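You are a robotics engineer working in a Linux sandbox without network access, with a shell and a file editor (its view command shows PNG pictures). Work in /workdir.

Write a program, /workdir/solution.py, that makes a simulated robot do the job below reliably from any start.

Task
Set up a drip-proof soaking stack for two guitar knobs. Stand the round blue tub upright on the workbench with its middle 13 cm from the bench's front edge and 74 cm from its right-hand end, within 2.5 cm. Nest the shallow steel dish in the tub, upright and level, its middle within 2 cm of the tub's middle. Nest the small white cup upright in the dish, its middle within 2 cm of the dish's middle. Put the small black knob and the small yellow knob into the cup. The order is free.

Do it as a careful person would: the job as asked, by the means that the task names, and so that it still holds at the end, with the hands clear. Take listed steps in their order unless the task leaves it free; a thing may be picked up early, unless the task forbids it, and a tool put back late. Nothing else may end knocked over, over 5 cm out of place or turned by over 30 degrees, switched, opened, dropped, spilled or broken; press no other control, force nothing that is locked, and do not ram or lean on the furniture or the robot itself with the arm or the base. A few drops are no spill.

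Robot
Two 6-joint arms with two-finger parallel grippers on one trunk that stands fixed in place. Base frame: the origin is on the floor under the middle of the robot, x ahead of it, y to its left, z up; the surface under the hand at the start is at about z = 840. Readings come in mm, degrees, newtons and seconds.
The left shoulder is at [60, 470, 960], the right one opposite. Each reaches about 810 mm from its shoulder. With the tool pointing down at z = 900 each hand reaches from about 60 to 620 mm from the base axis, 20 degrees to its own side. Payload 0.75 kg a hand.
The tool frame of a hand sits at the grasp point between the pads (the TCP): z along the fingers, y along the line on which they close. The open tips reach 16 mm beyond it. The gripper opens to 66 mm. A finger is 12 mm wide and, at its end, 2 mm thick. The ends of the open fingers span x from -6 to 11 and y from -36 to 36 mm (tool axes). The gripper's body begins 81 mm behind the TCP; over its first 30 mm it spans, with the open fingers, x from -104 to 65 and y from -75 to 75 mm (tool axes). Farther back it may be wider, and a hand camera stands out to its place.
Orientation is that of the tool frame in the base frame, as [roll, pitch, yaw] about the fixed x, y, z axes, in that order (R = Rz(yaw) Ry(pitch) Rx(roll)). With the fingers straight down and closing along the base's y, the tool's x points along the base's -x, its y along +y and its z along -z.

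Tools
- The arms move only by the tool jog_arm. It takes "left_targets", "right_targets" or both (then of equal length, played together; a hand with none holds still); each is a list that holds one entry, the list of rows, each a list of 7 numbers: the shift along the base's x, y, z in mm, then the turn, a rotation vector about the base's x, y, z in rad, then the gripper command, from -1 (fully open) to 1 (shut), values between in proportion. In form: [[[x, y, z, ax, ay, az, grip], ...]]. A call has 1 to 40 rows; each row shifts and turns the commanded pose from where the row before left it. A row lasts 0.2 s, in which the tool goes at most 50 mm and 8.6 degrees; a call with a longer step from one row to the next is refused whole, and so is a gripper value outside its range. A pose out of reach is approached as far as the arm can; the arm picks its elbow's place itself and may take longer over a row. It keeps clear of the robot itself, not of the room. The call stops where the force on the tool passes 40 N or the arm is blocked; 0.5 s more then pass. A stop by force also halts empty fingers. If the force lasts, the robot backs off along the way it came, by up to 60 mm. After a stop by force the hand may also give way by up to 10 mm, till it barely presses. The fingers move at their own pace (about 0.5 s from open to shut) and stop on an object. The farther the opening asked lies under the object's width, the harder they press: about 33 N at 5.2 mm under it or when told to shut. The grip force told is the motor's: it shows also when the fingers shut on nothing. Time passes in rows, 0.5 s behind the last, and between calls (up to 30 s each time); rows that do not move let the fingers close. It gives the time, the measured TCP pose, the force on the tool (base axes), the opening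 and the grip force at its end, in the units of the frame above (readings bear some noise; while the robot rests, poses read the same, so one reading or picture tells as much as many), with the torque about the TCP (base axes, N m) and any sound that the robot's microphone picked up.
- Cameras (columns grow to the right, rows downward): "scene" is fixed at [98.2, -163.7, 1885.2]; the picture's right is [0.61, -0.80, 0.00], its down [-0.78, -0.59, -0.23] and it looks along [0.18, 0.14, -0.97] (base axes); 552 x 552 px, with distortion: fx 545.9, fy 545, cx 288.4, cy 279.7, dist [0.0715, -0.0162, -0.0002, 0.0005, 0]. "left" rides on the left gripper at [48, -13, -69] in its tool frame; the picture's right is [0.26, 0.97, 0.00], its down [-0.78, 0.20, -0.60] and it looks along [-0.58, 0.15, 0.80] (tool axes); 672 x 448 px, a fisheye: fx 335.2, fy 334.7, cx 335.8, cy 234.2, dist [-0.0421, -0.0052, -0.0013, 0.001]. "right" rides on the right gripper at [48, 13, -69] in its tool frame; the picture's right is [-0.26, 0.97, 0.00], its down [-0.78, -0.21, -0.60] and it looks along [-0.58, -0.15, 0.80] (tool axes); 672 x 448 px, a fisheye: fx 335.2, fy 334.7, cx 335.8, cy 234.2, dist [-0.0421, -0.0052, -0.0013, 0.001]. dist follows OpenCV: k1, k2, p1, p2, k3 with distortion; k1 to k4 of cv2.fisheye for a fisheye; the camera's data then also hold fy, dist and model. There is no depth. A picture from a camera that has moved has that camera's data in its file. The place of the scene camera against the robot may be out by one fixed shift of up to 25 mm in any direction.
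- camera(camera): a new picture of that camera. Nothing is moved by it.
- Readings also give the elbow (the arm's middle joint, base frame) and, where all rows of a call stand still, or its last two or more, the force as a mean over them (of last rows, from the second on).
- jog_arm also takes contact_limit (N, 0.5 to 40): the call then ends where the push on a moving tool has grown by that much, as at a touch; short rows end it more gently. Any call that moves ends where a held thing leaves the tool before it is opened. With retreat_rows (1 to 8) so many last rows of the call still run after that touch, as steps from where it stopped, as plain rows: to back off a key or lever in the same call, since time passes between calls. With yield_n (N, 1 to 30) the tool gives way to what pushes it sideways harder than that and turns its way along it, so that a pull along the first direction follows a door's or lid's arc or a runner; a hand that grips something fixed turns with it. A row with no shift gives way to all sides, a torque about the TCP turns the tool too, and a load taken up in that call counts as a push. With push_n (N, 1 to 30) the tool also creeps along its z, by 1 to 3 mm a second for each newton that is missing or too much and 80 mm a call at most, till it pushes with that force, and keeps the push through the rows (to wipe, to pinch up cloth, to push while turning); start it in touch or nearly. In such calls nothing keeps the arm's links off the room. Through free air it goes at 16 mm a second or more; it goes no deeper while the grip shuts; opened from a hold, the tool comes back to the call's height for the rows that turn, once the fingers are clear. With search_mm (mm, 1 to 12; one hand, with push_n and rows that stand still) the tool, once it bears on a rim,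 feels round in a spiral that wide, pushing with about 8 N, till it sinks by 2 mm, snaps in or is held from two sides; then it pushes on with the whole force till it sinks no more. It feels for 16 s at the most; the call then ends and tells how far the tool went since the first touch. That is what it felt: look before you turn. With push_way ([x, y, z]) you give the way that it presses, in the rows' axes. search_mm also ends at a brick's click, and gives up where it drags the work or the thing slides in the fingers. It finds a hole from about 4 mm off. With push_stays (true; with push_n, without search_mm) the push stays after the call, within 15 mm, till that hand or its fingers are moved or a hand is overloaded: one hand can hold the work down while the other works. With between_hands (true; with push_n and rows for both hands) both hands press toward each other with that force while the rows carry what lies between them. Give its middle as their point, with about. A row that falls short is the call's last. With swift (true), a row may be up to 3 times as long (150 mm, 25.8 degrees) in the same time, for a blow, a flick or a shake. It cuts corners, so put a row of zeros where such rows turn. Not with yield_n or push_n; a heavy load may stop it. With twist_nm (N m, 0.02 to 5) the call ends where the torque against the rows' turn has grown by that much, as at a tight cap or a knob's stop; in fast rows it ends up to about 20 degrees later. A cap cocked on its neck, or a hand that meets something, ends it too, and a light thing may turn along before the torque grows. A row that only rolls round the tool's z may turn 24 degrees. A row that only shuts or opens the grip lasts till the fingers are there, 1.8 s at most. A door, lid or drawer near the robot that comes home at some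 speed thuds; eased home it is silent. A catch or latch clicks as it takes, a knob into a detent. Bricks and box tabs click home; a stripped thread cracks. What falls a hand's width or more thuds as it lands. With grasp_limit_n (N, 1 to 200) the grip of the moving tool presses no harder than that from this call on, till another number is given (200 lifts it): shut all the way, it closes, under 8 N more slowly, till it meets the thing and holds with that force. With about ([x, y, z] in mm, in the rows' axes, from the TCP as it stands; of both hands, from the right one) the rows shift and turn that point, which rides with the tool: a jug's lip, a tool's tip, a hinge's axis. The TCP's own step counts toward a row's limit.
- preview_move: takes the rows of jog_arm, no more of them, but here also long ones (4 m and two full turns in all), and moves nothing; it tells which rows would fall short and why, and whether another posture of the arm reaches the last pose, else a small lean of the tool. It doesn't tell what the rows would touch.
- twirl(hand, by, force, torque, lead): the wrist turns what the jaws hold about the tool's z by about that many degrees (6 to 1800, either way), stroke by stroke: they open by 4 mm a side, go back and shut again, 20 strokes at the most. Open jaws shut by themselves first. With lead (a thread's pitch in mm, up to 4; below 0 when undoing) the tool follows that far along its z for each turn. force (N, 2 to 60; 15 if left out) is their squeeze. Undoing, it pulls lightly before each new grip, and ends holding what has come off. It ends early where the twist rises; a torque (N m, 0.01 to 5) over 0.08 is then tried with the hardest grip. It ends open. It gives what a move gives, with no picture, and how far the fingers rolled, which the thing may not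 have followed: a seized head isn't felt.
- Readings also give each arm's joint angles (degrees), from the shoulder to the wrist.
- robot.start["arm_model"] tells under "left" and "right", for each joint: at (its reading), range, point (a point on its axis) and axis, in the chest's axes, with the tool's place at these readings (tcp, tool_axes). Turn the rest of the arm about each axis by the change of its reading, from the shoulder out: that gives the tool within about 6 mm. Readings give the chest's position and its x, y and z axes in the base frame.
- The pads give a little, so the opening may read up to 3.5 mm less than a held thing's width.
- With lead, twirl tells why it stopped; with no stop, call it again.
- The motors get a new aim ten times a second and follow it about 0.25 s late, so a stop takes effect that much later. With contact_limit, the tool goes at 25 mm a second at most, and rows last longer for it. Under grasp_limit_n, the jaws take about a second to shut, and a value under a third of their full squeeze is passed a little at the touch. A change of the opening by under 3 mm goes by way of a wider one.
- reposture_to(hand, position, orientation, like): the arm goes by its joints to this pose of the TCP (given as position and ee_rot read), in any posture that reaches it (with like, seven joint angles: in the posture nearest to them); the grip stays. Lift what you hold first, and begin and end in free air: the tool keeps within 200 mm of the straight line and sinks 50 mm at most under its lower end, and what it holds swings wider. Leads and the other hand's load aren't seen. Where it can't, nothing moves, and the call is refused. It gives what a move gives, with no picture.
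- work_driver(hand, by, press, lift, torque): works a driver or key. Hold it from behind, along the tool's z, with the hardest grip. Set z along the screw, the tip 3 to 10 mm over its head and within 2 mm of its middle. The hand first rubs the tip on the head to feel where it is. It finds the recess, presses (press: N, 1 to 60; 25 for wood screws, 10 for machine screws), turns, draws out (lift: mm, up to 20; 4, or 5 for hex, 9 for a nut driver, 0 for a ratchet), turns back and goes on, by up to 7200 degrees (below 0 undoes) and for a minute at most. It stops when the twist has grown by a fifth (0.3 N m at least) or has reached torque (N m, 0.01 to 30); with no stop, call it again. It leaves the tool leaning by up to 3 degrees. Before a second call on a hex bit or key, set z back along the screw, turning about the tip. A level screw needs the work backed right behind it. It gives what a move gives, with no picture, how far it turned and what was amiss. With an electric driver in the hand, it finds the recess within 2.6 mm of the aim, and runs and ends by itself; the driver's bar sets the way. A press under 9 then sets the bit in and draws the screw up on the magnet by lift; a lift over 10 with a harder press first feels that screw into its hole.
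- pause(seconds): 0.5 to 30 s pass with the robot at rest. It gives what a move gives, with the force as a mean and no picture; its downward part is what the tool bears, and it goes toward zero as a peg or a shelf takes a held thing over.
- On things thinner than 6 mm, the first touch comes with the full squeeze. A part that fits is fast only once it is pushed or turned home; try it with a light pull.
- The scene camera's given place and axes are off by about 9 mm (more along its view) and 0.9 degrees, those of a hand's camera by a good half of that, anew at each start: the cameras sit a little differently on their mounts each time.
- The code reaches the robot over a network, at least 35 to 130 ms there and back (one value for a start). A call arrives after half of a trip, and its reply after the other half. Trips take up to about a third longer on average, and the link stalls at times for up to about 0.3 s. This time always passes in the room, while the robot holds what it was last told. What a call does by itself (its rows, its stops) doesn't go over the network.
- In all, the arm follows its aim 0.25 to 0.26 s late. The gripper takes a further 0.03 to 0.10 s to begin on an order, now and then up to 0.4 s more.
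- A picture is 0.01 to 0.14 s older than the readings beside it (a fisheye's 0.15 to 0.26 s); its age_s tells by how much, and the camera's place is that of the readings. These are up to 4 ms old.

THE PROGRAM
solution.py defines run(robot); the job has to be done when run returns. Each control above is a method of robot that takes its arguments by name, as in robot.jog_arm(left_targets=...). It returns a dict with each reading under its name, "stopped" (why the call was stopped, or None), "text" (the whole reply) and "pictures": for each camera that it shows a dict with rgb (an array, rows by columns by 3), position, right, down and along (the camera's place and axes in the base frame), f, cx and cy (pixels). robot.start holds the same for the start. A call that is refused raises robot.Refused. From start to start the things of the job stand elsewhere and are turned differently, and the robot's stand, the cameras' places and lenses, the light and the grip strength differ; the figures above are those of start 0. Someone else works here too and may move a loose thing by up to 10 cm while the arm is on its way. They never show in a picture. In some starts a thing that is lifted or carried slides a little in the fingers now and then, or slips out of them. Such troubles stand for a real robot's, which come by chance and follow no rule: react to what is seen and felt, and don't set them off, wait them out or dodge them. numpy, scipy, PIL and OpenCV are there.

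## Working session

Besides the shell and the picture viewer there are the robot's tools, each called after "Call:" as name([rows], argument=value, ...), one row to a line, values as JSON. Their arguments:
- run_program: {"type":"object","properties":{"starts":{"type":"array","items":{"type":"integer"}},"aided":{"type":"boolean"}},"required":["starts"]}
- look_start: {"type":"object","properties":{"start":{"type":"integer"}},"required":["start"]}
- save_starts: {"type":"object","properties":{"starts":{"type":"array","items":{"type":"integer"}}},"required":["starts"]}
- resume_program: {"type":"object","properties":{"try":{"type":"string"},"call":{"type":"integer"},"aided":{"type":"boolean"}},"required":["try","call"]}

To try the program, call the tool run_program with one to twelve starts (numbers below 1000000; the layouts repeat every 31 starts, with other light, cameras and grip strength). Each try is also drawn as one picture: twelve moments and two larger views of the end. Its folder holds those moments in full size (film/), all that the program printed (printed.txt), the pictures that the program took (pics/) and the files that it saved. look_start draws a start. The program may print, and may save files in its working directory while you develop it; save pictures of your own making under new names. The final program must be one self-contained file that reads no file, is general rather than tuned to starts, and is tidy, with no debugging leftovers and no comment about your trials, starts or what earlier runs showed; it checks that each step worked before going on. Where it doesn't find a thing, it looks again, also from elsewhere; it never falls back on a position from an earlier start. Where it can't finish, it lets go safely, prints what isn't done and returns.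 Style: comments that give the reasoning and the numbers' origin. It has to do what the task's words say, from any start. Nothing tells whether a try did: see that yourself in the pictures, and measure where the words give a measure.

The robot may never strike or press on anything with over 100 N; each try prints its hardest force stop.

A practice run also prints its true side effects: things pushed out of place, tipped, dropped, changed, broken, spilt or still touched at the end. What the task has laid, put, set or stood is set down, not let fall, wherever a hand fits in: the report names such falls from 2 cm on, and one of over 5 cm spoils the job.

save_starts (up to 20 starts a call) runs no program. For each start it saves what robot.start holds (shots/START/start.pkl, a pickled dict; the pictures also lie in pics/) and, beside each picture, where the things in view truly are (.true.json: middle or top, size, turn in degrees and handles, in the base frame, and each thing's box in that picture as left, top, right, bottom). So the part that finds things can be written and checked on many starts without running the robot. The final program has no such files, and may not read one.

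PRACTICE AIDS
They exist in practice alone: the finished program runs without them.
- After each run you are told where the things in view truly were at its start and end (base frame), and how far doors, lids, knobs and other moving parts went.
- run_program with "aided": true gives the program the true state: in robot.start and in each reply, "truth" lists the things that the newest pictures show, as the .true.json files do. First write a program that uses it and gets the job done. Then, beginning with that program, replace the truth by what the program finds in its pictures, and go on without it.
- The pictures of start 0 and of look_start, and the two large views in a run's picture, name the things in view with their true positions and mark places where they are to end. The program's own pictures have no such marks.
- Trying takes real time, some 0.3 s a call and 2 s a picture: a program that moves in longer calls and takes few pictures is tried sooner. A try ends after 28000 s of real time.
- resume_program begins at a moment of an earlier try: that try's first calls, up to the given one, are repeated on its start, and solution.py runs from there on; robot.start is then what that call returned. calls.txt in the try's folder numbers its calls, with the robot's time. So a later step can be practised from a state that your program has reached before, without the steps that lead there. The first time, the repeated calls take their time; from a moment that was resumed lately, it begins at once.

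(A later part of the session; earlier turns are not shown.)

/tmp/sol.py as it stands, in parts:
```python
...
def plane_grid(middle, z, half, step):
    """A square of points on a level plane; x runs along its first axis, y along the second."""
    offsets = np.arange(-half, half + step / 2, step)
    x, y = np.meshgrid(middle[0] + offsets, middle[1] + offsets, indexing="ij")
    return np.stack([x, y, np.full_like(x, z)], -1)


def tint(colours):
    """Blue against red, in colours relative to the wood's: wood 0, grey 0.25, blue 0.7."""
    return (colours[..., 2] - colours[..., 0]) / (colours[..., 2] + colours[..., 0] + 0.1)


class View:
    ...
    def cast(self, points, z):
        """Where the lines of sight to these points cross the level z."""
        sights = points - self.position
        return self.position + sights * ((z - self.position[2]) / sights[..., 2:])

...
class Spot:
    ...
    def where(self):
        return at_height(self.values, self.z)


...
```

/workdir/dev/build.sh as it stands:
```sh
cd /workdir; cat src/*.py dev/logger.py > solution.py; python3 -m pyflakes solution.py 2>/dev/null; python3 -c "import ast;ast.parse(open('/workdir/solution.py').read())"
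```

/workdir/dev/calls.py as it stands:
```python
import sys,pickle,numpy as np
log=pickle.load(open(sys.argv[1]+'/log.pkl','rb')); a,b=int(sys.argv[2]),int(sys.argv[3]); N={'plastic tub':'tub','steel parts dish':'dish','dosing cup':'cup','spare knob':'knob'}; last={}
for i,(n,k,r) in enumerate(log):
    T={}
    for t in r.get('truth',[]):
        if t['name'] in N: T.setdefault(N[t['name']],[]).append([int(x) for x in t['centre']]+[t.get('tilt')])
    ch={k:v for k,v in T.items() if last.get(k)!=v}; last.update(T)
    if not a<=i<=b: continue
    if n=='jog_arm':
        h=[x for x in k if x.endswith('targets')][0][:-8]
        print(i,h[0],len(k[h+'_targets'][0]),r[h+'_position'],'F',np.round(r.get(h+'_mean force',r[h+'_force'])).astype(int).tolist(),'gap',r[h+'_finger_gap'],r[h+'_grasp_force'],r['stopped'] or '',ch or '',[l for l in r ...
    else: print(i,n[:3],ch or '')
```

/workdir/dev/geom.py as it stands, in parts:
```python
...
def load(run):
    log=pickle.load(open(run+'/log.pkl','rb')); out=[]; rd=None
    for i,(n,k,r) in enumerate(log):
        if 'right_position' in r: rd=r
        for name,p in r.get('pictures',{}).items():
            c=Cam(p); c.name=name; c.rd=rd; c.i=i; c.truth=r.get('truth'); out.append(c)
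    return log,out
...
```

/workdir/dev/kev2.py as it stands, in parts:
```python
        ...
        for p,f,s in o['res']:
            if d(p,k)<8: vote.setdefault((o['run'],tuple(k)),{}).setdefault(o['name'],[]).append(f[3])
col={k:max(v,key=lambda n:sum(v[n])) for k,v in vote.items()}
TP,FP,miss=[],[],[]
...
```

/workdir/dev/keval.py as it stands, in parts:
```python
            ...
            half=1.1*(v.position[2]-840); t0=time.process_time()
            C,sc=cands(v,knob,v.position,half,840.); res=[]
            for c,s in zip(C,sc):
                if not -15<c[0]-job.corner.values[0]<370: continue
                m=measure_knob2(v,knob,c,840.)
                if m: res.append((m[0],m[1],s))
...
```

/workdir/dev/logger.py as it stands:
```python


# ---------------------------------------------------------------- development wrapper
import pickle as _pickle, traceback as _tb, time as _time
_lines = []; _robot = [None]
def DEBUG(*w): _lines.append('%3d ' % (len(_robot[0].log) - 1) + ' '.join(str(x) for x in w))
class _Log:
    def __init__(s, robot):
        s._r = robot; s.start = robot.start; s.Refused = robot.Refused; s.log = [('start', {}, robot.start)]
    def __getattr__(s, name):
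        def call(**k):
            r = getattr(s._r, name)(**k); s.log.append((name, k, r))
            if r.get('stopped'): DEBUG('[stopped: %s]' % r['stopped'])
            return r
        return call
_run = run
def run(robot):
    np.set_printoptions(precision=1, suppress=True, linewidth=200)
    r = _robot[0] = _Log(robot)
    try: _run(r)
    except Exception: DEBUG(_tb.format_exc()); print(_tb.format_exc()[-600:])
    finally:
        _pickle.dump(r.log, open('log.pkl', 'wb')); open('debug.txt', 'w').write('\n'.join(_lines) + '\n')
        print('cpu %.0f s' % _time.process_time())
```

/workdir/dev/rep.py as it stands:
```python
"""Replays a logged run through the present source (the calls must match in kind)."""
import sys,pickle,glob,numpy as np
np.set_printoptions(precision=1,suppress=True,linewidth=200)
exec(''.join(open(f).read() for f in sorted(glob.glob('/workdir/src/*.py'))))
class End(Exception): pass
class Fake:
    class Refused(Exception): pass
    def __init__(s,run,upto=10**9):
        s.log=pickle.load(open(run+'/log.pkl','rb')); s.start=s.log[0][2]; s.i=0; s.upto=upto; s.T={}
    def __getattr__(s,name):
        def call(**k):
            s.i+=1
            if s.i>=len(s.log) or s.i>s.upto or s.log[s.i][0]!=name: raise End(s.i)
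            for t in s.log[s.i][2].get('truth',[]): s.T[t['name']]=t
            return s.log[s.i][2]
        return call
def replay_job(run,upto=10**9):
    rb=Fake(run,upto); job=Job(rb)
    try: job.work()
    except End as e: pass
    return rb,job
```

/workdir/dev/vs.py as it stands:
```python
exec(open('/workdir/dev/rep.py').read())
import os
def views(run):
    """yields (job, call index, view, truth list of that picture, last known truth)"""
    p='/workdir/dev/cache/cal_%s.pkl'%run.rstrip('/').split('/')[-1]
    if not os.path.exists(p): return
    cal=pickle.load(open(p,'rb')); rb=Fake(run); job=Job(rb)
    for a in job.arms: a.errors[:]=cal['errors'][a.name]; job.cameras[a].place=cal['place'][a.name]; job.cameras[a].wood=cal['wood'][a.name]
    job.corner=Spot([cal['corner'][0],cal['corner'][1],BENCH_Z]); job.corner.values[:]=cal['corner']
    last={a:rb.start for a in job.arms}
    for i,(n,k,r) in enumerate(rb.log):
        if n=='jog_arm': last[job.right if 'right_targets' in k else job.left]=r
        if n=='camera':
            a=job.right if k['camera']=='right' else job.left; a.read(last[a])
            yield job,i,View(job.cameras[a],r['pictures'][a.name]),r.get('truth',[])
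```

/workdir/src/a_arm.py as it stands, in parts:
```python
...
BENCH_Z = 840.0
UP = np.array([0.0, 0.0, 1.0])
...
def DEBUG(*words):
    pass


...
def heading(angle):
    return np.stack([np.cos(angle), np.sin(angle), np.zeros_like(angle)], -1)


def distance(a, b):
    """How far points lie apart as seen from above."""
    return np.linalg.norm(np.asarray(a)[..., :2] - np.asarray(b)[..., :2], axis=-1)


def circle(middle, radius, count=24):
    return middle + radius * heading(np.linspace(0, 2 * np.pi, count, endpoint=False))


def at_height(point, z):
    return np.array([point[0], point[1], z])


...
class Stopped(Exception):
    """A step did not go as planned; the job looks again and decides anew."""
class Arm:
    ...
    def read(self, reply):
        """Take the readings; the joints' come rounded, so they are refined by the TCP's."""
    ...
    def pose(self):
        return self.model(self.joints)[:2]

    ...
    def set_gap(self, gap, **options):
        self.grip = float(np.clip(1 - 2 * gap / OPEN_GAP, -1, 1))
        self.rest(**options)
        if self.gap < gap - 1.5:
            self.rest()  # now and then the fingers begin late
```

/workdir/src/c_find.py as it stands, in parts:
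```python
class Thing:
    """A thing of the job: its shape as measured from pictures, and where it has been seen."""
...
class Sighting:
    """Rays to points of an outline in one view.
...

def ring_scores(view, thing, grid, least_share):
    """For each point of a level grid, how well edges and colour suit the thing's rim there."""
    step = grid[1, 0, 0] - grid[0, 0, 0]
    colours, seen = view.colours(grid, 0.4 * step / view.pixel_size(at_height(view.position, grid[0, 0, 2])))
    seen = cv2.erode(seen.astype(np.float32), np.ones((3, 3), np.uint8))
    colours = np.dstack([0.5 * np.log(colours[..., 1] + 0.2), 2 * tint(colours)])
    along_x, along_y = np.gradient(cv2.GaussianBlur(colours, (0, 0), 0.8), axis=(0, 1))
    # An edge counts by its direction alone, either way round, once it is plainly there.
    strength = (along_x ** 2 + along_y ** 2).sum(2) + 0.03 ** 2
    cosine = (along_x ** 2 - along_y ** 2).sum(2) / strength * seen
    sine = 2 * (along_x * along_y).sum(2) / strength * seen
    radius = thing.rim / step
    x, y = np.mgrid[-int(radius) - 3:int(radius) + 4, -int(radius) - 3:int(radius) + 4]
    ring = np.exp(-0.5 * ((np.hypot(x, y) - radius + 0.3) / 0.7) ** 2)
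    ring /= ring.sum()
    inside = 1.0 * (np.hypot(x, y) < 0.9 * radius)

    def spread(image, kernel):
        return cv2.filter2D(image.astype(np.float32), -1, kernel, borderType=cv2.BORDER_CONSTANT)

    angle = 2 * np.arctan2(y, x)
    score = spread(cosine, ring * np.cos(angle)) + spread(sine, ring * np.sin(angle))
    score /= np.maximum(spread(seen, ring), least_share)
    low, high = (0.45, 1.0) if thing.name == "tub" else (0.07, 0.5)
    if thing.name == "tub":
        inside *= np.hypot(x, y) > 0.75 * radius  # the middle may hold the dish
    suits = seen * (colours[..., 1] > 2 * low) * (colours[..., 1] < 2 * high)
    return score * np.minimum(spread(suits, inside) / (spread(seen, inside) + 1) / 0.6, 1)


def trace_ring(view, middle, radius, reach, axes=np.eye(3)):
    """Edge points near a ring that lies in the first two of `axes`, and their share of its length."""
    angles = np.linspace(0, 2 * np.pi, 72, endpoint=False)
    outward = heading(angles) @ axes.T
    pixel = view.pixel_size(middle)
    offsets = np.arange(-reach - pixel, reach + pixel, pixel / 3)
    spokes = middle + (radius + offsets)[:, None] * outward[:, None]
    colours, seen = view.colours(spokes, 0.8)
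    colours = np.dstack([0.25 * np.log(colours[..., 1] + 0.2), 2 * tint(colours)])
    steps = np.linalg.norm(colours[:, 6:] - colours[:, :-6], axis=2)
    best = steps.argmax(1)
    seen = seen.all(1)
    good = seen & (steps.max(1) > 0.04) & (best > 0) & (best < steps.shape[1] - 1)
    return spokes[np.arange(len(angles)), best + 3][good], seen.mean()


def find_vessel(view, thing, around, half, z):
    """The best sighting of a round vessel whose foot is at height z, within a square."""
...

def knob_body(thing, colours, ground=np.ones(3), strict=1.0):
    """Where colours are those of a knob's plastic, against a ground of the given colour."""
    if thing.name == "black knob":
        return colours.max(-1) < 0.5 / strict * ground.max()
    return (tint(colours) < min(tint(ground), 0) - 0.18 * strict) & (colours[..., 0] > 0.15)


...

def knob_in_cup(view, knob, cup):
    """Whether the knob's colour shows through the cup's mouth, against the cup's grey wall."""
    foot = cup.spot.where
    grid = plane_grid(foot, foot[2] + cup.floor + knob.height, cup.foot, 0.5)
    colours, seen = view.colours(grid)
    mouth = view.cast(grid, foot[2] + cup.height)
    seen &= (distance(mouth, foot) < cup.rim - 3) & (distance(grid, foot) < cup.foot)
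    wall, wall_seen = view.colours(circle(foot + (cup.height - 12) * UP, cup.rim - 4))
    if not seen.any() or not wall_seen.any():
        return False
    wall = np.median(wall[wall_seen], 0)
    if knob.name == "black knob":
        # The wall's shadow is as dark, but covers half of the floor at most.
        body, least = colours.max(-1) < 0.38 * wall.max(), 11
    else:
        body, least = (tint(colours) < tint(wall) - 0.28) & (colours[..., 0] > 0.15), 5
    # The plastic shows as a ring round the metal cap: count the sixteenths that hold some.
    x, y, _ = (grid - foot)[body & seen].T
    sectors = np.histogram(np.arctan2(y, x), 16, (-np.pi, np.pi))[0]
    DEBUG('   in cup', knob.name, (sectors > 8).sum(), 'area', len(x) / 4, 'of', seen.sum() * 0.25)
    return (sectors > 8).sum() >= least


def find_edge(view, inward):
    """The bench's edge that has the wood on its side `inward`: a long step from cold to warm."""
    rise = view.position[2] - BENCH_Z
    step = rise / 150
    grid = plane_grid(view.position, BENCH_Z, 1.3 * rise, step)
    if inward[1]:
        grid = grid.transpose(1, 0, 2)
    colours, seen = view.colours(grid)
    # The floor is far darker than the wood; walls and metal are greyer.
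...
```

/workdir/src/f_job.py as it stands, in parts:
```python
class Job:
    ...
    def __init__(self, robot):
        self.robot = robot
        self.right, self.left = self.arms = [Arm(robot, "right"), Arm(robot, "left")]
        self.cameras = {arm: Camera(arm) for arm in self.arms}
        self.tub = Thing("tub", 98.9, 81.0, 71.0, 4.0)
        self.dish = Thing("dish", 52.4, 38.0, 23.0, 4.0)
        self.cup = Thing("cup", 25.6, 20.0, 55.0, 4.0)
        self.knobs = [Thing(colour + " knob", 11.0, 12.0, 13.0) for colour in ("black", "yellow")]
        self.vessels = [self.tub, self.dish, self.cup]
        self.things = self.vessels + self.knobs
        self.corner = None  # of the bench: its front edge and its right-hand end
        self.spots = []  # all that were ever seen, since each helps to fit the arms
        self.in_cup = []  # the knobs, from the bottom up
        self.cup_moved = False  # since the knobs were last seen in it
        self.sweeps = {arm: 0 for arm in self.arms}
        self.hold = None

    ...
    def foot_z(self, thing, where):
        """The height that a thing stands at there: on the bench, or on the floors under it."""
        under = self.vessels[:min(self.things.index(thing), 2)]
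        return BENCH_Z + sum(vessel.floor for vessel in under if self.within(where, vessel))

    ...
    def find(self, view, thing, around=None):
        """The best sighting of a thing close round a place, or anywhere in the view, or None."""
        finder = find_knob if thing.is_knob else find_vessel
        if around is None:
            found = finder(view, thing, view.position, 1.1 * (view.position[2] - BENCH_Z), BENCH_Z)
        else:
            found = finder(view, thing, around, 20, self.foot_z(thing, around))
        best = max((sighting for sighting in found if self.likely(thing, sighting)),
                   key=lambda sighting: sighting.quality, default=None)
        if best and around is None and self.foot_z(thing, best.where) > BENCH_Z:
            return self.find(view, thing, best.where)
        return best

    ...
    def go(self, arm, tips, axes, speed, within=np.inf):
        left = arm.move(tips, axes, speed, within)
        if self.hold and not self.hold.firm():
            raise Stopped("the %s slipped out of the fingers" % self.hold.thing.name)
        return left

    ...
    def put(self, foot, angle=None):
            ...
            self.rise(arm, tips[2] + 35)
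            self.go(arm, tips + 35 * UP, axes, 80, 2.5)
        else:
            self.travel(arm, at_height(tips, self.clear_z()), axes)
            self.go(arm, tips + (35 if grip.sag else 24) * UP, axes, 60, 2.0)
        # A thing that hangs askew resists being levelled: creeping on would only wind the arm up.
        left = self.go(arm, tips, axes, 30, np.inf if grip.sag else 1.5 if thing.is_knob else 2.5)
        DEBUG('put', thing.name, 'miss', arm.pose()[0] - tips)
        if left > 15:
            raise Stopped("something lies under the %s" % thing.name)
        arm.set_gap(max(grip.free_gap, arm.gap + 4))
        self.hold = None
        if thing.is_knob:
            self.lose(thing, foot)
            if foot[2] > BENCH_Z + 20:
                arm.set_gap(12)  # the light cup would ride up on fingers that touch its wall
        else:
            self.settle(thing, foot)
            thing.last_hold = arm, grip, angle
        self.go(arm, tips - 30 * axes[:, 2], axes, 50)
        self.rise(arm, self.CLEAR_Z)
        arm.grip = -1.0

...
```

```bash
cd /workdir; sed -i "s#^O=.*#import glob; O=sum((pickle.load(open(f,'rb')) for f in glob.glob('dev/cache/keval*.pkl')),[])#" dev/kev2.py; python3 dev/kev2.py
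```

```text
time new/old [1.2  0.27]
162 7962 no candidate [('013_start107', 6, 'yellow knob', array([ 336., -343.,  846.]), False), ('013_start107', 8, 'yellow knob', array([ 336., -343.,  846.]), False), ('013_start107', 53, 'yellow knob', array([ 336., -343.,  846.]), False), ('013_start107', 55, 'yellow knob', array([ 336., -343.,  846.]), False)]
black knob 64 old found 48 
 score filled spilled own other cap cand
 [[0.39 0.59 0.01 0.17 0.   0.28 0.13]
 [0.49 0.71 0.02 0.18 0.   0.33 0.14]
 [0.59 0.84 0.03 0.2  0.01 0.38 0.15]
 [0.84 0.93 0.08 0.38 0.06 0.5  0.37]
 [0.92 0.99 0.36 0.45 0.14 0.74 0.46]
 [0.94 0.99 0.55 0.48 0.31 0.76 0.5 ]]
  FP 013_start107 55 [ 334. -344.] [0.92 0.98 0.06 0.38 0.04 0.57 0.4 ]
  FP 013_start107 6 [ 335. -344.] [0.88 0.93 0.05 0.41 0.06 0.48 0.39]
  FP 013_start107 8 [ 334. -344.] [0.88 0.95 0.07 0.38 0.04 0.55 0.33]
  FP 013_start107 53 [ 336. -344.] [0.86 0.91 0.05 0.38 0.06 0.5  0.38]
  FP 013_start107 2 [ 335. -343.] [0.82 0.9  0.08 0.4  0.09 0.44 0.43]
  FP 013_start107 10 [ 337. -349.] [0.64 0.69 0.05 0.34 0.14 0.12 0.41]
  FP 013_start101 11 [ 573. -622.] [0.63 0.81 0.18 0.04 0.01 0.76 0.11]
  FP 014_start113 60 [568. -61.] [ 0.59  0.84  0.25  0.   -0.    0.84  0.1 ]
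  FP 011_start9 14 [516. 315.] [0.59 0.98 0.39 0.26 0.   0.69 0.47]
  FP 011_start9 14 [515. 315.] [0.58 0.97 0.4  0.25 0.   0.7  0.46]
  old FP 5
yellow knob 91 old found 84 
 score filled spilled own other cap cand
 [[ 0.48  0.67  0.03  0.09 -0.    0.14  0.13]
 [ 0.56  0.68  0.03  0.24 -0.    0.16  0.2 ]
 [ 0.59  0.7   0.03  0.42  0.    0.2   0.37]
 [ 0.72  0.79  0.08  0.5   0.    0.28  0.53]
 [ 0.83  0.91  0.17  0.57  0.01  0.44  0.66]
 [ 0.86  0.92  0.26  0.58  0.4   0.48  0.69]]
  FP 014_start115 10 [ 340. -360.] [0.71 0.89 0.18 0.31 0.24 0.37 0.26]
  FP 013_start109 19 [191. -39.] [0.5  0.85 0.34 0.79 0.01 0.   0.22]
  FP 011_start16 18 [190. -37.] [0.49 0.87 0.38 0.79 0.02 0.   0.17]
  FP 011_start16 18 [190. -37.] [0.49 0.87 0.38 0.79 0.02 0.   0.17]
  FP 011_start12 65 [190. 247.] [0.49 0.88 0.39 0.83 0.01 0.   0.31]
  FP 014_start113 18 [188. -54.] [0.48 0.85 0.37 0.8  0.01 0.   0.18]
  FP 011_start9 18 [190. -44.] [0.47 0.86 0.39 0.78 0.02 0.   0.15]
  FP 013_start105 19 [190. -39.] [0.46 0.86 0.4  0.81 0.01 0.   0.23]
  FP 013_start111 65 [ 358. -155.] [0.46 0.61 0.15 0.49 0.01 0.   0.26]
  FP 011_start9 10 [ 518. -650.] [ 0.45  0.58  0.13  0.57 -0.   -0.    0.76]
  old FP 7
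```

```bash
cd /workdir && cat > dev/newknob.py <<'E'
def spread(image, kernel):
    """At each point, the sum of the image under the kernel laid round it."""
    return cv2.filter2D(np.float32(image), -1, np.float32(kernel), borderType=cv2.BORDER_CONSTANT)


def knob_colours(colours, ground):
    """How surely colours are a knob's black plastic, its yellow plastic or its metal cap."""
    tints = tint(colours)
    yellow = np.interp(tints - min(tint(ground), 0), [-0.2, -0.08], [1, 0])
    # The yellow plastic is as dark as the black one when it lies in shadow.
    black = np.interp(colours.max(-1) / ground.max(), [0.35, 0.6], [1, 0]) * (1 - yellow)
    cap = np.interp(tints - tint(ground), [0.03, 0.11], [0, 1])
    return {"black knob": black, "yellow knob": yellow, "cap": cap}


def bench_colours(view, grid, front):
    colours, seen = view.colours(grid)
    return colours, seen & (view.cast(grid, BENCH_Z)[..., 0] > front + 2)


def measure_knob2(view, thing, near, z, front):
    grid = plane_grid(near, z + thing.height / 2, 32, 0.5)
    colours, seen = bench_colours(view, grid, front)
    if seen.mean() < 0.4:
        return None
    shares = knob_colours(colours, np.median(colours[seen], 0))
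    # The outline of a knob at the grid's middle: how far each point's line of sight misses it.
    beyond = np.min([distance(view.cast(grid[18:-18, 18:-18], z + height), near) - thing.radius(height)
                     for height in np.linspace(0, thing.height, 4)], 0)
    body, band = beyond < 0, (beyond > 0.5) & (beyond < 4)
    knob = np.max(list(shares.values()), 0) * seen
    in_view = spread(seen, body) + 1
    score = spread(knob, body) / in_view - spread(knob, band) / (spread(seen, band) + 1)
    score *= distance(grid, near) < 9
    best = np.unravel_index(score.argmax(), score.shape)
    share = {name: spread(part * seen, body)[best] / in_view[best] for name, part in shares.items()}
    own = share.pop(thing.name); cap = share.pop('cap')
    return grid[best], (score[best], in_view[best] / body.sum(), (spread(seen, band)[best]) / band.sum(), own, list(share.values())[0], cap)


def cands(view, thing, around, half, z, front):
    step = 1.5
    grid = plane_grid(around, z + thing.height / 2, half + 21, step)
    colours, seen = bench_colours(view, grid, front)
    radius = step * np.hypot(*np.mgrid[-14:15, -14:15])
    disc, ring = radius < 13, (radius > 16) & (radius < 21)
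    own = knob_colours(colours, np.ones(3))[thing.name] * seen
    score = spread(own, disc / disc.sum()) - 2 * spread(own, ring / ring.sum())
    score *= distance(grid, view.position) < 1.1 * (view.position[2] - z)
    score *= np.abs(grid - around)[..., :2].max(2) <= half
    out = []
    while score.max() > 0.1 and len(out) < 8:
        near = grid[np.unravel_index(score.argmax(), score.shape)]
        out.append((near, score.max()))
        score[distance(grid, near) < 16] = 0
    return [o[0] for o in out], [o[1] for o in out]
E
sed -i 's/C,sc=cands(v,knob,v.position,half,840.)/front=job.corner.values[0]; C,sc=cands(v,knob,v.position,half,840.,front)/; s/measure_knob2(v,knob,c,840.)/measure_knob2(v,knob,c,840.,front)/' dev/keval.py
sed -i 's/for p,f,s in o\[.res.\]:\n            if d(p,k)<8: vote/X/; s/append(f\[3\])/append(f[3]*(f[0]>0.6)*(f[3]>2*f[4]))/; s/score filled spilled own/score seenbody seenband own/' dev/kev2.py
export OMP_NUM_THREADS=1 OPENBLAS_NUM_THREADS=1; python3 dev/keval.py 0 & python3 dev/keval.py 1; wait; python3 dev/kev2.py
```

```text
time new/old [0.53 0.26]
333 3874 no candidate [('011_start10', 2, 'black knob', array([ 248., -410.,  846.]), False), ('011_start10', 2, 'yellow knob', array([ 445., -372.,  846.]), False), ('011_start10', 8, 'yellow knob', array([ 445., -372.,  846.]), False)]
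black knob 137 old found 117 
 score seenbody seenband own other cap cand
 [[0.59 0.79 0.6  0.19 0.   0.31 0.15]
 [0.62 0.81 0.64 0.21 0.   0.36 0.15]
 [0.71 0.9  0.69 0.25 0.   0.44 0.18]
 [0.87 1.   1.   0.38 0.05 0.62 0.39]
 [0.93 1.   1.   0.44 0.16 0.79 0.46]
 [0.95 1.   1.   0.59 0.24 0.85 0.54]]
  FP 011_start10 2 [ 244. -403.] [0.81 1.   1.   0.36 0.1  0.49 0.47]
  FP 013_start104 17 [194. 195.] [0.69 0.17 0.33 0.74 0.23 0.   0.12]
  FP 013_start104 15 [197. 210.] [ 0.65  0.28  0.39  0.79  0.17 -0.    0.18]
  FP 013_start101 11 [ 573. -621.] [0.63 0.99 0.75 0.04 0.01 0.77 0.11]
  FP 013_start107 32 [574. 335.] [0.62 0.54 0.51 0.31 0.   0.91 0.29]
  FP 011_start15 15 [521.   8.] [ 0.59  0.2   0.27  0.59  0.19 -0.    0.19]
  FP 011_start9 14 [516. 315.] [0.59 0.97 0.72 0.27 0.   0.93 0.26]
  FP 012_start18 4 [500. -93.] [0.59 0.54 0.51 0.45 0.26 0.   0.29]
  FP 011_start6 17 [289. 378.] [0.58 1.   1.   0.32 0.   0.62 0.23]
  FP 011_start7 75 [200. 232.] [0.56 0.32 0.32 0.92 0.   0.54 0.23]
  old FP 6
yellow knob 157 old found 144 
 score seenbody seenband own other cap cand
 [[ 0.48  0.98  0.79  0.21 -0.    0.13  0.19]
 [ 0.5   1.    0.89  0.23 -0.    0.16  0.2 ]
 [ 0.59  1.    0.98  0.32  0.    0.2   0.27]
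 [ 0.7   1.    1.    0.48  0.    0.3   0.51]
 [ 0.82  1.    1.    0.57  0.02  0.46  0.61]
 [ 0.86  1.    1.    0.58  0.06  0.49  0.66]]
  FP 012_start18 53 [ 250. -473.] [0.81 0.48 0.49 0.4  0.26 0.27 0.22]
  FP 011_start7 6 [ 566. -582.] [ 0.68  0.31  0.41  0.69  0.01 -0.    0.32]
  FP 014_start114 20 [517. 320.] [ 0.68  0.79  0.61  0.74 -0.    0.01  0.58]
  FP 011_start10 8 [ 438. -367.] [0.66 1.   1.   0.45 0.   0.29 0.48]
  FP 013_start111 65 [ 362. -164.] [0.63 0.31 0.43 0.71 0.04 0.   0.25]
  FP 011_start10 2 [ 439. -366.] [0.63 1.   1.   0.49 0.   0.2  0.61]
  FP 011_start15 13 [ 514. -554.] [0.61 0.25 0.4  0.92 0.   0.   0.19]
  FP 013_start102 20 [521. 321.] [0.6  0.87 0.66 0.64 0.   0.01 0.53]
  FP 011_start3 10 [ 517. -600.] [0.6  0.13 0.34 0.94 0.   0.   0.1 ]
  FP 013_start103 10 [ 512. -598.] [0.58 0.28 0.41 0.89 0.   0.   0.24]
  old FP 21
```

```bash
cd /workdir && python3 - <<'E'
p='dev/newknob.py'; s=open(p).read()
s=s.replace("""    knob = np.max(list(shares.values()), 0) * seen
""","""    # Where the cap blurs into the yellow plastic the colour is the wood's: close that gap.
    knob = seen * cv2.morphologyEx(np.max(list(shares.values()), 0), cv2.MORPH_CLOSE,
                                   cv2.getStructuringElement(cv2.MORPH_ELLIPSE, (9, 9)))
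""").replace("score *= distance(grid, near) < 9","score *= (distance(grid, near) < 9) & (in_view > 0.75 * body.sum())")
open(p,'w').write(s)
E
sed -i 's/d(p,k)<8/d(p,k)<11/g' dev/kev2.py; cat >> dev/kev2.py <<'E'
    T=[t for t in TP if t['o']['name']==name and t['old'] is not None and t['v']>0.95]
    for lo,hi in ((0,170),(170,400)):
        D=[]
        for t in T:
            if lo<t['o']['eye'][2]-840<hi:
                u=(t['k']-t['o']['eye'])[:2]; u/=np.linalg.norm(u); R=np.array([u,[-u[1],u[0]]])
                D.append(np.r_[R@(t['p']-t['old'])[:2],R@(t['p']-t['k'])[:2],R@(t['old']-t['k'])[:2]])
        print('  new-old, new-true, old-true (radial, tangential)',len(D),np.mean(D,0),np.std(D,0))
E
export OMP_NUM_THREADS=1 OPENBLAS_NUM_THREADS=1; python3 dev/keval.py 0 & python3 dev/keval.py 1; wait; python3 dev/kev2.py
```

```text
time new/old [0.52 0.25]
328 3851 no candidate []
black knob 138 old found 120 
 score seenbody seenband own other cap cand
 [[0.61 0.79 0.6  0.19 0.   0.31 0.15]
 [0.65 0.81 0.64 0.21 0.   0.36 0.15]
 [0.73 0.91 0.7  0.25 0.   0.44 0.18]
 [0.88 1.   1.   0.38 0.05 0.62 0.39]
 [0.94 1.   1.   0.44 0.16 0.79 0.47]
 [0.95 1.   1.   0.59 0.24 0.85 0.54]]
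  FP 013_start101 11 [ 573. -621.] [0.64 0.99 0.75 0.04 0.01 0.77 0.11]
  FP 011_start6 17 [289. 377.] [0.59 1.   1.   0.32 0.   0.61 0.23]
  FP 014_start112 20 [514. 545.] [0.57 0.97 0.72 0.59 0.08 0.13 0.39]
  FP 013_start104 21 [521. 551.] [0.57 0.81 0.63 0.7  0.01 0.18 0.38]
  FP 011_start3 20 [512. 543.] [0.55 0.75 0.6  0.58 0.07 0.1  0.38]
  FP 012_start18 4 [495. -92.] [0.52 0.75 0.59 0.33 0.22 0.   0.29]
  FP 014_start114 20 [507. 495.] [0.51 1.   1.   0.52 0.11 0.17 0.27]
  FP 012_start18 20 [521. 282.] [ 0.5   0.89  0.71  0.24 -0.    0.89  0.3 ]
  FP 013_start110 17 [334. 227.] [0.5  1.   1.   0.51 0.   0.18 0.29]
  FP 014_start112 38 [232. -29.] [0.5  1.   1.   0.58 0.   0.62 0.14]
  old FP 3
  new-old, new-true, old-true (radial, tangential) 21 [-0.37  0.03 -0.97  0.77 -0.59  0.74] [0.14 0.2  1.53 1.65 1.51 1.66]
  new-old, new-true, old-true (radial, tangential) 99 [ 0.17  0.03 -0.92 -0.12 -1.09 -0.15] [0.41 0.23 2.17 2.09 2.19 2.09]
yellow knob 159 old found 148 
 score seenbody seenband own other cap cand
 [[ 0.52  0.98  0.79  0.21 -0.    0.13  0.19]
 [ 0.6   1.    0.89  0.22 -0.    0.16  0.2 ]
 [ 0.69  1.    0.98  0.32  0.    0.2   0.27]
 [ 0.81  1.    1.    0.48  0.    0.3   0.51]
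 [ 0.9   1.    1.    0.57  0.02  0.46  0.61]
 [ 0.93  1.    1.    0.58  0.06  0.52  0.66]]
  FP 014_start114 20 [517. 320.] [ 0.72  0.79  0.61  0.74 -0.    0.01  0.58]
  FP 013_start102 20 [521. 320.] [0.66 0.86 0.65 0.65 0.   0.01 0.53]
  FP 012_start18 53 [ 255. -470.] [0.58 0.75 0.6  0.26 0.18 0.17 0.22]
  FP 013_start100 6 [ 521. -572.] [0.58 0.76 0.6  0.55 0.   0.   0.56]
  FP 011_start15 15 [520. 363.] [0.52 0.93 0.68 0.65 0.   0.   0.62]
  FP 012_start18 10 [ 516. -652.] [ 0.5   0.99  0.75  0.64 -0.    0.    0.57]
  FP 011_start13 15 [522. 365.] [0.49 1.   1.   0.62 0.   0.05 0.56]
  FP 013_start108 15 [518. 362.] [0.49 1.   1.   0.6  0.   0.04 0.6 ]
  FP 013_start106 15 [523. 363.] [0.48 1.   1.   0.61 0.   0.05 0.57]
  FP 011_start3 14 [525. 310.] [0.48 0.85 0.65 0.6  0.01 0.04 0.59]
  old FP 17
  new-old, new-true, old-true (radial, tangential) 24 [-0.17 -0.07 -1.3   0.93 -1.13  1.  ] [0.15 0.22 2.02 1.5  2.07 1.52]
  new-old, new-true, old-true (radial, tangential) 124 [ 0.79  0.01 -1.26  0.07 -2.05  0.07] [0.54 0.25 2.13 1.73 2.17 1.75]
```

```bash
cd /workdir && python3 - <<'E'
p='src/c_find.py'; s=open(p).read()
a=s.index("def knob_body("); b=s.index("def knob_in_cup(")
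s=s[:a]+'''def knob_colours(colours, ground):
    """How surely colours are a knob's black plastic, its yellow plastic or its metal cap."""
    tints = tint(colours)
    yellow = np.interp(tints - min(tint(ground), 0), [-0.2, -0.08], [1, 0])
    # In shadow the yellow plastic is dark too, so its hue rules black out.
    black = np.interp(colours.max(-1) / ground.max(), [0.35, 0.6], [1, 0]) * (1 - yellow)
    cap = np.interp(tints - tint(ground), [0.03, 0.11], [0, 1])
    return {"black knob": black, "yellow knob": yellow, "cap": cap}


def bench_colours(view, grid, front):
    """The view's colours without the dark gap before the bench's front edge, at x = `front`."""
    colours, seen = view.colours(grid)
    return colours, seen & (view.cast(grid, BENCH_Z)[..., 0] > front + 2)


def measure_knob(view, thing, near, z, front):
    """A sighting of the knob, if its outline fits a patch of its colours within 9 mm of `near`."""
    grid = plane_grid(near, z + thing.height / 2, 32, 0.5)
    colours, seen = bench_colours(view, grid, front)
    if seen.mean() < 0.4:
        return None
    parts = knob_colours(colours, np.median(colours[seen], 0))
    # Where the cap blurs into the yellow plastic the colour is the wood's: close that gap.
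    patch = seen * cv2.morphologyEx(np.max(list(parts.values()), 0), cv2.MORPH_CLOSE,
                                    cv2.getStructuringElement(cv2.MORPH_ELLIPSE, (9, 9)))
    # How far each point's line of sight would pass from a knob at the grid's middle.
    beside = np.min([distance(view.cast(grid[18:-18, 18:-18], z + height), near)
                     - thing.radius(height) for height in np.linspace(0, thing.height, 4)], 0)
    body, band = beside < 0, (beside > 0.5) & (beside < 4)
    in_view = spread(seen, body) + 1
    score = spread(patch, body) / in_view - spread(patch, band) / (spread(seen, band) + 1)
    score *= (distance(grid, near) < 9) & (in_view > 0.8 * body.sum())
    best = np.unravel_index(score.argmax(), score.shape)
    shares = {name: spread(parts[name] * seen, body)[best] / in_view[best]
              for name in ("black knob", "yellow knob")}
    own = shares.pop(thing.name)
    # A knob scores 0.7 to 0.95 and is a fifth plastic at least; the ends of tools score 0.6.
    if score[best] < 0.65 or own < max(0.15, 0.1 + sum(shares.values())):
        return None
    sighting = Sighting(view, np.array([grid[best]] * 2), 0.0, at_height(grid[best], z),
                        score[best], np.eye(2))
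    sighting.info = (score[best], own, sum(shares.values()), in_view[best] / body.sum())
    return sighting


def find_knob(view, thing, around, half, z, front):
    """Sightings of what looks like this knob, within a square."""
    step = 1.5
    grid = plane_grid(around, z + thing.height / 2, half + 21, step)
    colours, seen = bench_colours(view, grid, front)
    # Candidates are the spots of the knob's colour with none of it round them.
    plastic = knob_colours(colours, np.ones(3))[thing.name] * seen
    radius = step * np.hypot(*np.mgrid[-14:15, -14:15])
    disc, ring = radius < 13, (radius > 16) & (radius < 21)
    scores = spread(plastic, disc / disc.sum() - 2 * ring / ring.sum())
    scores *= distance(grid, view.position) < 1.1 * (view.position[2] - z)
    scores *= np.abs(grid - around)[..., :2].max(2) <= half
    found = []
    while scores.max() > 0.1 and len(found) < 10:
        near = grid[np.unravel_index(scores.argmax(), scores.shape)]
        found.append(measure_knob(view, thing, near, z, front))
        scores[distance(grid, near) < 16] = 0
    return [sighting for sighting in found if sighting]


'''+s[b:]
s=s.replace('''    def spread(image, kernel):
        return cv2.filter2D(image.astype(np.float32), -1, kernel, borderType=cv2.BORDER_CONSTANT)

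''','')
s=s.replace('''def ring_scores(''','''def spread(image, kernel):
    """At each point, the sum of the image under the kernel laid round it."""
    return cv2.filter2D(np.float32(image), -1, np.float32(kernel), borderType=cv2.BORDER_CONSTANT)


def ring_scores(''')
s=s.replace('''def trace_ring(view, middle, radius, reach, axes=np.eye(3)):
    """Edge points near a ring that lies in the first two of `axes`, and their share of its length."""
    angles = np.linspace(0, 2 * np.pi, 72, endpoint=False)
    outward = heading(angles) @ axes.T
''','''def trace_ring(view, middle, radius, reach):
    """Edge points within `reach` of a level ring, and the share of the ring that is in view."""
    angles = np.linspace(0, 2 * np.pi, 72, endpoint=False)
    outward = heading(angles)
''')
open(p,'w').write(s)
p='src/f_job.py'; s=open(p).read()
s=s.replace('''        finder = find_knob if thing.is_knob else find_vessel
        if around is None:
            found = finder(view, thing, view.position, 1.1 * (view.position[2] - BENCH_Z), BENCH_Z)
        else:
            found = finder(view, thing, around, 20, self.foot_z(thing, around))
''','''        if around is None:
            square = view.position, 1.1 * (view.position[2] - BENCH_Z), BENCH_Z
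        else:
            square = around, 20, self.foot_z(thing, around)
        if thing.is_knob:
            found = find_knob(view, thing, *square, self.corner.where[0])
        else:
            found = find_vessel(view, thing, *square)
''')
s=s.replace('Thing(colour + " knob", 11.0, 12.0, 13.0)','Thing(colour + " knob", 10.5, 11.8, 13.0)')
open(p,'w').write(s)
E
cat > dev/cupset.py <<'E'
exec(open('/workdir/dev/vs.py').read())
out=[]
for run in sorted(glob.glob('/workdir/runs/01[1-4]_*'))[int(sys.argv[1])::2]:
    for job,i,v,T in views(run):
        c=[t for t in T if t['name']=='dosing cup' and t['tilt']<3 and t['centre'][2]<880]
        if not c or v.gap<60: continue
        c=np.array(c[0]['centre'],float); z=840. if c[2]<872 else 848.
        if distance(c,v.position)>0.45*(v.position[2]-z): continue
        f=find_vessel(v,job.cup,c,20,z)
        if not f: continue
        foot=f[0].where; ks=[t['centre'][2]-z for t in T if t['name']=='spare knob' and distance(t['centre'],c)<20]
        n=0 if not ks else 1 if max(ks)<15 else 2
        cup=job.cup
        grid = plane_grid(foot, foot[2] + cup.floor + 13, cup.foot+6, 0.5); col,seen=v.colours(grid)
        mouth=distance(v.cast(grid, foot[2] + cup.height),foot)
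        wall,ws=v.colours(circle(foot + (cup.height - 12) * UP, cup.rim - 4))
        out.append(dict(run=run.split('/')[-1],i=i,n=n,col=col.astype(np.float16),seen=seen,mouth=mouth.astype(np.float16),wall=wall[ws],slant=distance(c,v.position)/(v.position[2]-z),rise=v.position[2]-z))
pickle.dump(out,open('/workdir/dev/cache/cupset%s.pkl'%sys.argv[1],'wb')); print(len(out))
E
export OMP_NUM_THREADS=1 OPENBLAS_NUM_THREADS=1; python3 dev/cupset.py 0 & python3 dev/cupset.py 1; wait
cat > dev/cupshow.py <<'E'
import pickle,numpy as np,cv2,glob
S=sum((pickle.load(open(f,'rb')) for f in sorted(glob.glob('/workdir/dev/cache/cupset?.pkl'))),[])
for s in S:
    s['col']=s['col'].astype(np.float32); s['kind']=['empty','black','yellow2'][s['n']]
    if s['n']==1 and s['run'][-3:] in('112','113'): s['kind']='yellow1'
if __name__=='__main__':
  rng=np.random.default_rng(0); rows=[]
  for kind,r in (('empty',1),('black',2),('yellow1',1),('yellow2',3)):
    L=[s for s in S if s['kind']==kind and s['slant']<0.2]; print(kind,len(L))
    ims=[cv2.resize(np.clip(L[k]['col']*[200,160,120],0,255)[...,::-1].astype(np.uint8),(90,90)) for k in rng.choice(len(L),14*r,replace=len(L)<14*r)]
    rows+=[np.hstack(ims[k:k+14]) for k in range(0,14*r,14)]
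  cv2.imwrite('/workdir/dev/m1.png',np.vstack(rows))
E
python3 dev/cupshow.py
```

```text
137
161
empty 27
black 30
yellow1 16
yellow2 52
```

View /workdir/dev/m1.png

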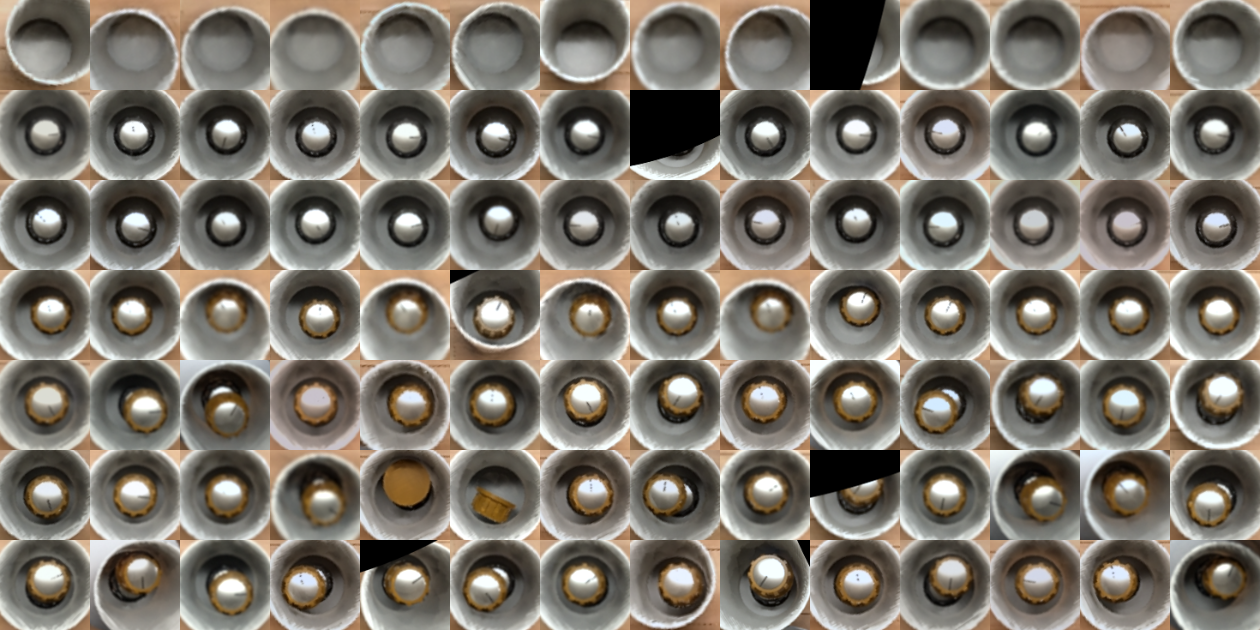

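```bash
cd /workdir && cat > dev/cupstat.py <<'E'
exec(open('/workdir/dev/cupshow.py').read().split("if __name__")[0]); exec(open('/workdir/dev/rep.py').read())
o=np.arange(-26,26.1,0.5); X,Y=np.meshgrid(o,o,indexing='ij')
R={}
for s in S:
    if not len(s['wall']): continue
    seen=s['seen']&(s['mouth']<22.6)&(np.hypot(X,Y)<20); wall=np.median(s['wall'],0); c=s['col']
    yel=(tint(c)<tint(wall)-0.28)&(c[...,0]>0.15); f=[]
    for m in (yel,(c.max(-1)<0.38*wall.max())&~yel,(c.max(-1)<0.25*wall.max())&(tint(c)>tint(wall)-0.2)):
        m=m&seen; f+=[(np.histogram(np.arctan2(Y[m],X[m]),16,(-np.pi,np.pi))[0]>8).sum(),m.sum()/4]
    R.setdefault((s['kind'],seen.sum()/4>1100),[]).append(f+[s['slant']*100])
for k in sorted(R,key=lambda k:(not k[1],k[0])): print(k,len(R[k]),'\n',np.percentile(R[k],[0,10,50,90,100],axis=0).round().astype(int))
E
python3 dev/cupstat.py
```

```text
('black', np.True_) 29 
 [[  0   0  16 216   6  30   0]
 [  0   0  16 275  12 110   1]
 [  0   0  16 327  16 177   2]
 [  0   0  16 400  16 238   4]
 [  0   0  16 439  16 251   5]]
('empty', np.True_) 41 
 [[  0   0   1   5   0   0   2]
 [  0   0   3  32   0   0   3]
 [  0   0   6 134   4  45  17]
 [  0   0   7 242   6 118  24]
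 [  1   3   8 314   7 155  26]]
('yellow1', np.True_) 21 
 [[  8  65   4  42   0   0   2]
 [ 13 132   5 114   3  26   2]
 [ 14 154   8 175   5  83  18]
 [ 16 214  10 290   7 137  29]
 [ 16 231  11 332   7 173  29]]
('yellow2', np.True_) 70 
 [[  8 110   4  54   0   0   1]
 [ 13 166   7 103   0   4   1]
 [ 16 224  10 165   6  55   5]
 [ 16 310  14 267   8 154  24]
 [ 16 599  16 359  10 225  29]]
('black', np.False_) 3 
 [[  0   0   3  28   2  10  14]
 [  1   2   5  51   2  12  20]
 [  3   9  11 143   3  18  44]
 [  3  12  12 151   3  22  45]
 [  3  12  12 153   3  24  45]]
('empty', np.False_) 60 
 [[  0   0   0   0   0   0  17]
 [  0   0   0   0   0   0  24]
 [  0   0   7 198   4  64  34]
 [  0   0   8 371   7 167  42]
 [  2  12   9 485   8 237  45]]
('yellow1', np.False_) 13 
 [[  6  34   3  30   0   0  24]
 [  7  81   3  46   0   1  29]
 [ 14 132   6  76   2  21  32]
 [ 16 187  10 270   5  68  33]
 [ 16 198  11 309   6  82  34]]
('yellow2', np.False_) 61 
 [[  0   0   0   0   0   0   7]
 [ 10 106   2  16   0   0  29]
 [ 16 236   6  80   2  11  34]
 [ 16 338  11 202   7  62  42]
 [ 16 470  16 370   9 126  45]]
```

```bash
cd /workdir && python3 - <<'E'
p='src/c_find.py'; s=open(p).read()
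a=s.index('    if knob.name == "black knob":\n        # The wall'); b=s.index("def find_edge(")
s=s[:a]+'''
    def sectors(plastic):
        """The plastic shows as a ring round the metal cap: count the sixteenths that hold some."""
        x, y, _ = (grid - foot)[plastic & seen].T
        return (np.histogram(np.arctan2(y, x), 16, (-np.pi, np.pi))[0] > 8).sum()

    yellow = sectors((tint(colours) < tint(wall) - 0.28) & (colours[..., 0] > 0.15))
    dark = sectors(colours.max(-1) < 0.38 * wall.max())
    DEBUG('   in cup', knob.name, 'yellow', yellow, 'dark', dark, 'of', seen.sum() * 0.25)
    # The wall's shadow darkens half of the floor; the yellow knob's own may go all round.
    return dark >= 12 and yellow < 8 if knob.name == "black knob" else yellow >= 5


'''+s[b:]
open(p,'w').write(s)
p='src/f_job.py'; s=open(p).read()
s=s.replace('''        if left > 15:
            raise Stopped("something lies under the %s" % thing.name)
        arm.set_gap(max(grip.free_gap, arm.gap + 4))
''','''        # A vessel that has slid down in the fingers merely lands early.
        if thing.is_knob and left > 6:
            raise Stopped("the fingers met something on the way down with the %s" % thing.name)
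        arm.set_gap(max(grip.free_gap, arm.gap + 4))
''')
s=s.replace('''        self.go(arm, tips - 30 * axes[:, 2], axes, 50)
''','''        self.go(arm, arm.pose()[0] - 30 * axes[:, 2], axes, 50)
''')
open(p,'w').write(s)
E
python3 dev/calls.py runs/014_start113 159 172 | cut -c1-170;  grep "see dish" runs/014_start113/debug.txt | awk '$1>=159 && $1<=172' | cut -c1-150;  python3 dev/calls.py runs/014_start114 94 106 | cut -c1-170; grep "see dish" runs/014_start114/debug.txt | awk '$1>=94 && $1<=106' | cut -c1-150
```

```text
159 r 3 [333.4, -262.8, 974.6] F [0, 1, -9] gap 65.6 0.1  {'dish': [[362, -250, 852, 0]]} 
160 r 3 [333.6, -262.7, 975.1] F [1, 2, -8] gap 65.6 0.0   
161 r 23 [326.9, -243.7, 1041.4] F [-12, -10, -8] gap 65.6 0.2   
162 cam 
163 r 23 [341.8, -260.5, 962.2] F [12, 9, 2] gap 65.6 0.0   
164 r 6 [341.2, -261.5, 929.8] F [1, 0, 6] gap 65.6 0.1  {'dish': [[337, -336, 852, 0]]} 
165 cam 
166 r 6 [340.4, -260.9, 962.8] F [0, -1, -10] gap 65.6 0.0   
167 r 6 [308.7, -314.9, 962.1] F [11, 8, 1] gap 65.6 0.2   
168 r 6 [309.7, -316.7, 930.3] F [1, 2, 7] gap 65.6 0.1   
169 cam 
170 r 5 [308.1, -317.0, 961.6] F [0, 0, -10] gap 65.6 0.1   
171 r 5 [303.0, -345.3, 962.0] F [11, 7, 1] gap 65.6 0.0   
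172 r 6 [301.9, -344.9, 928.1] F [0, 0, 4] gap 65.6 0.1   
162   see dish [ 357.9 -248.7  840. ] [0.94, 1.0, 1.0, 0.99]
165   see dish [ 342.1 -304.4  840. ] [0.83, 1.0, 0.61, 0.99]
169   see dish [ 333.7 -334.6  840. ] [0.44, 1.0, 0.75, 0.99]
94 r 3 [337.2, -311.2, 957.6] F [1, 1, -9] gap 66.1 0.1  {'dish': [[370, -303, 852, 0]]} 
95 r 3 [337.0, -311.7, 958.0] F [2, 0, -8] gap 66.1 0.1   
96 r 22 [298.4, -328.2, 1043.4] F [3, 1, -8] gap 66.1 0.0   
97 cam 
98 r 22 [338.3, -314.3, 961.5] F [0, 1, 6] gap 66.1 0.0   
99 cam 
100 r 3 [338.4, -314.3, 960.6] F [-2, 0, 4] gap 26.1 0.1   
101 r 9 [320.1, -319.5, 893.0] F [1, 1, 7] gap 26.1 0.1  {'dish': [[341, -389, 852, 0]]} 
102 r 8 [325.4, -317.2, 867.2] F [1, 1, 7] gap 26.1 0.1   
103 r 3 [324.2, -317.2, 866.2] F [2, 0, 5] gap 26.1 0.2   
104 r 3 [323.9, -317.3, 865.9] F [0, 0, 4] gap 0.0 26.1   
105 r 3 [323.8, -317.4, 865.8] F [-1, -1, 4] gap 0.0 25.7   
106 r 3 [323.3, -317.6, 865.2] F [-1, 0, 5] gap 15.8 0.1   
 97   see dish [ 367.3 -302.3  840. ] [0.94, 1.0, 1.0, 1.0]
 99   see dish [ 367.2 -301.8  840. ] [0.93, 1.0, 1.0, 0.99]
```

```bash
cd /workdir && sh dev/build.sh
```

```text
(no output)
```

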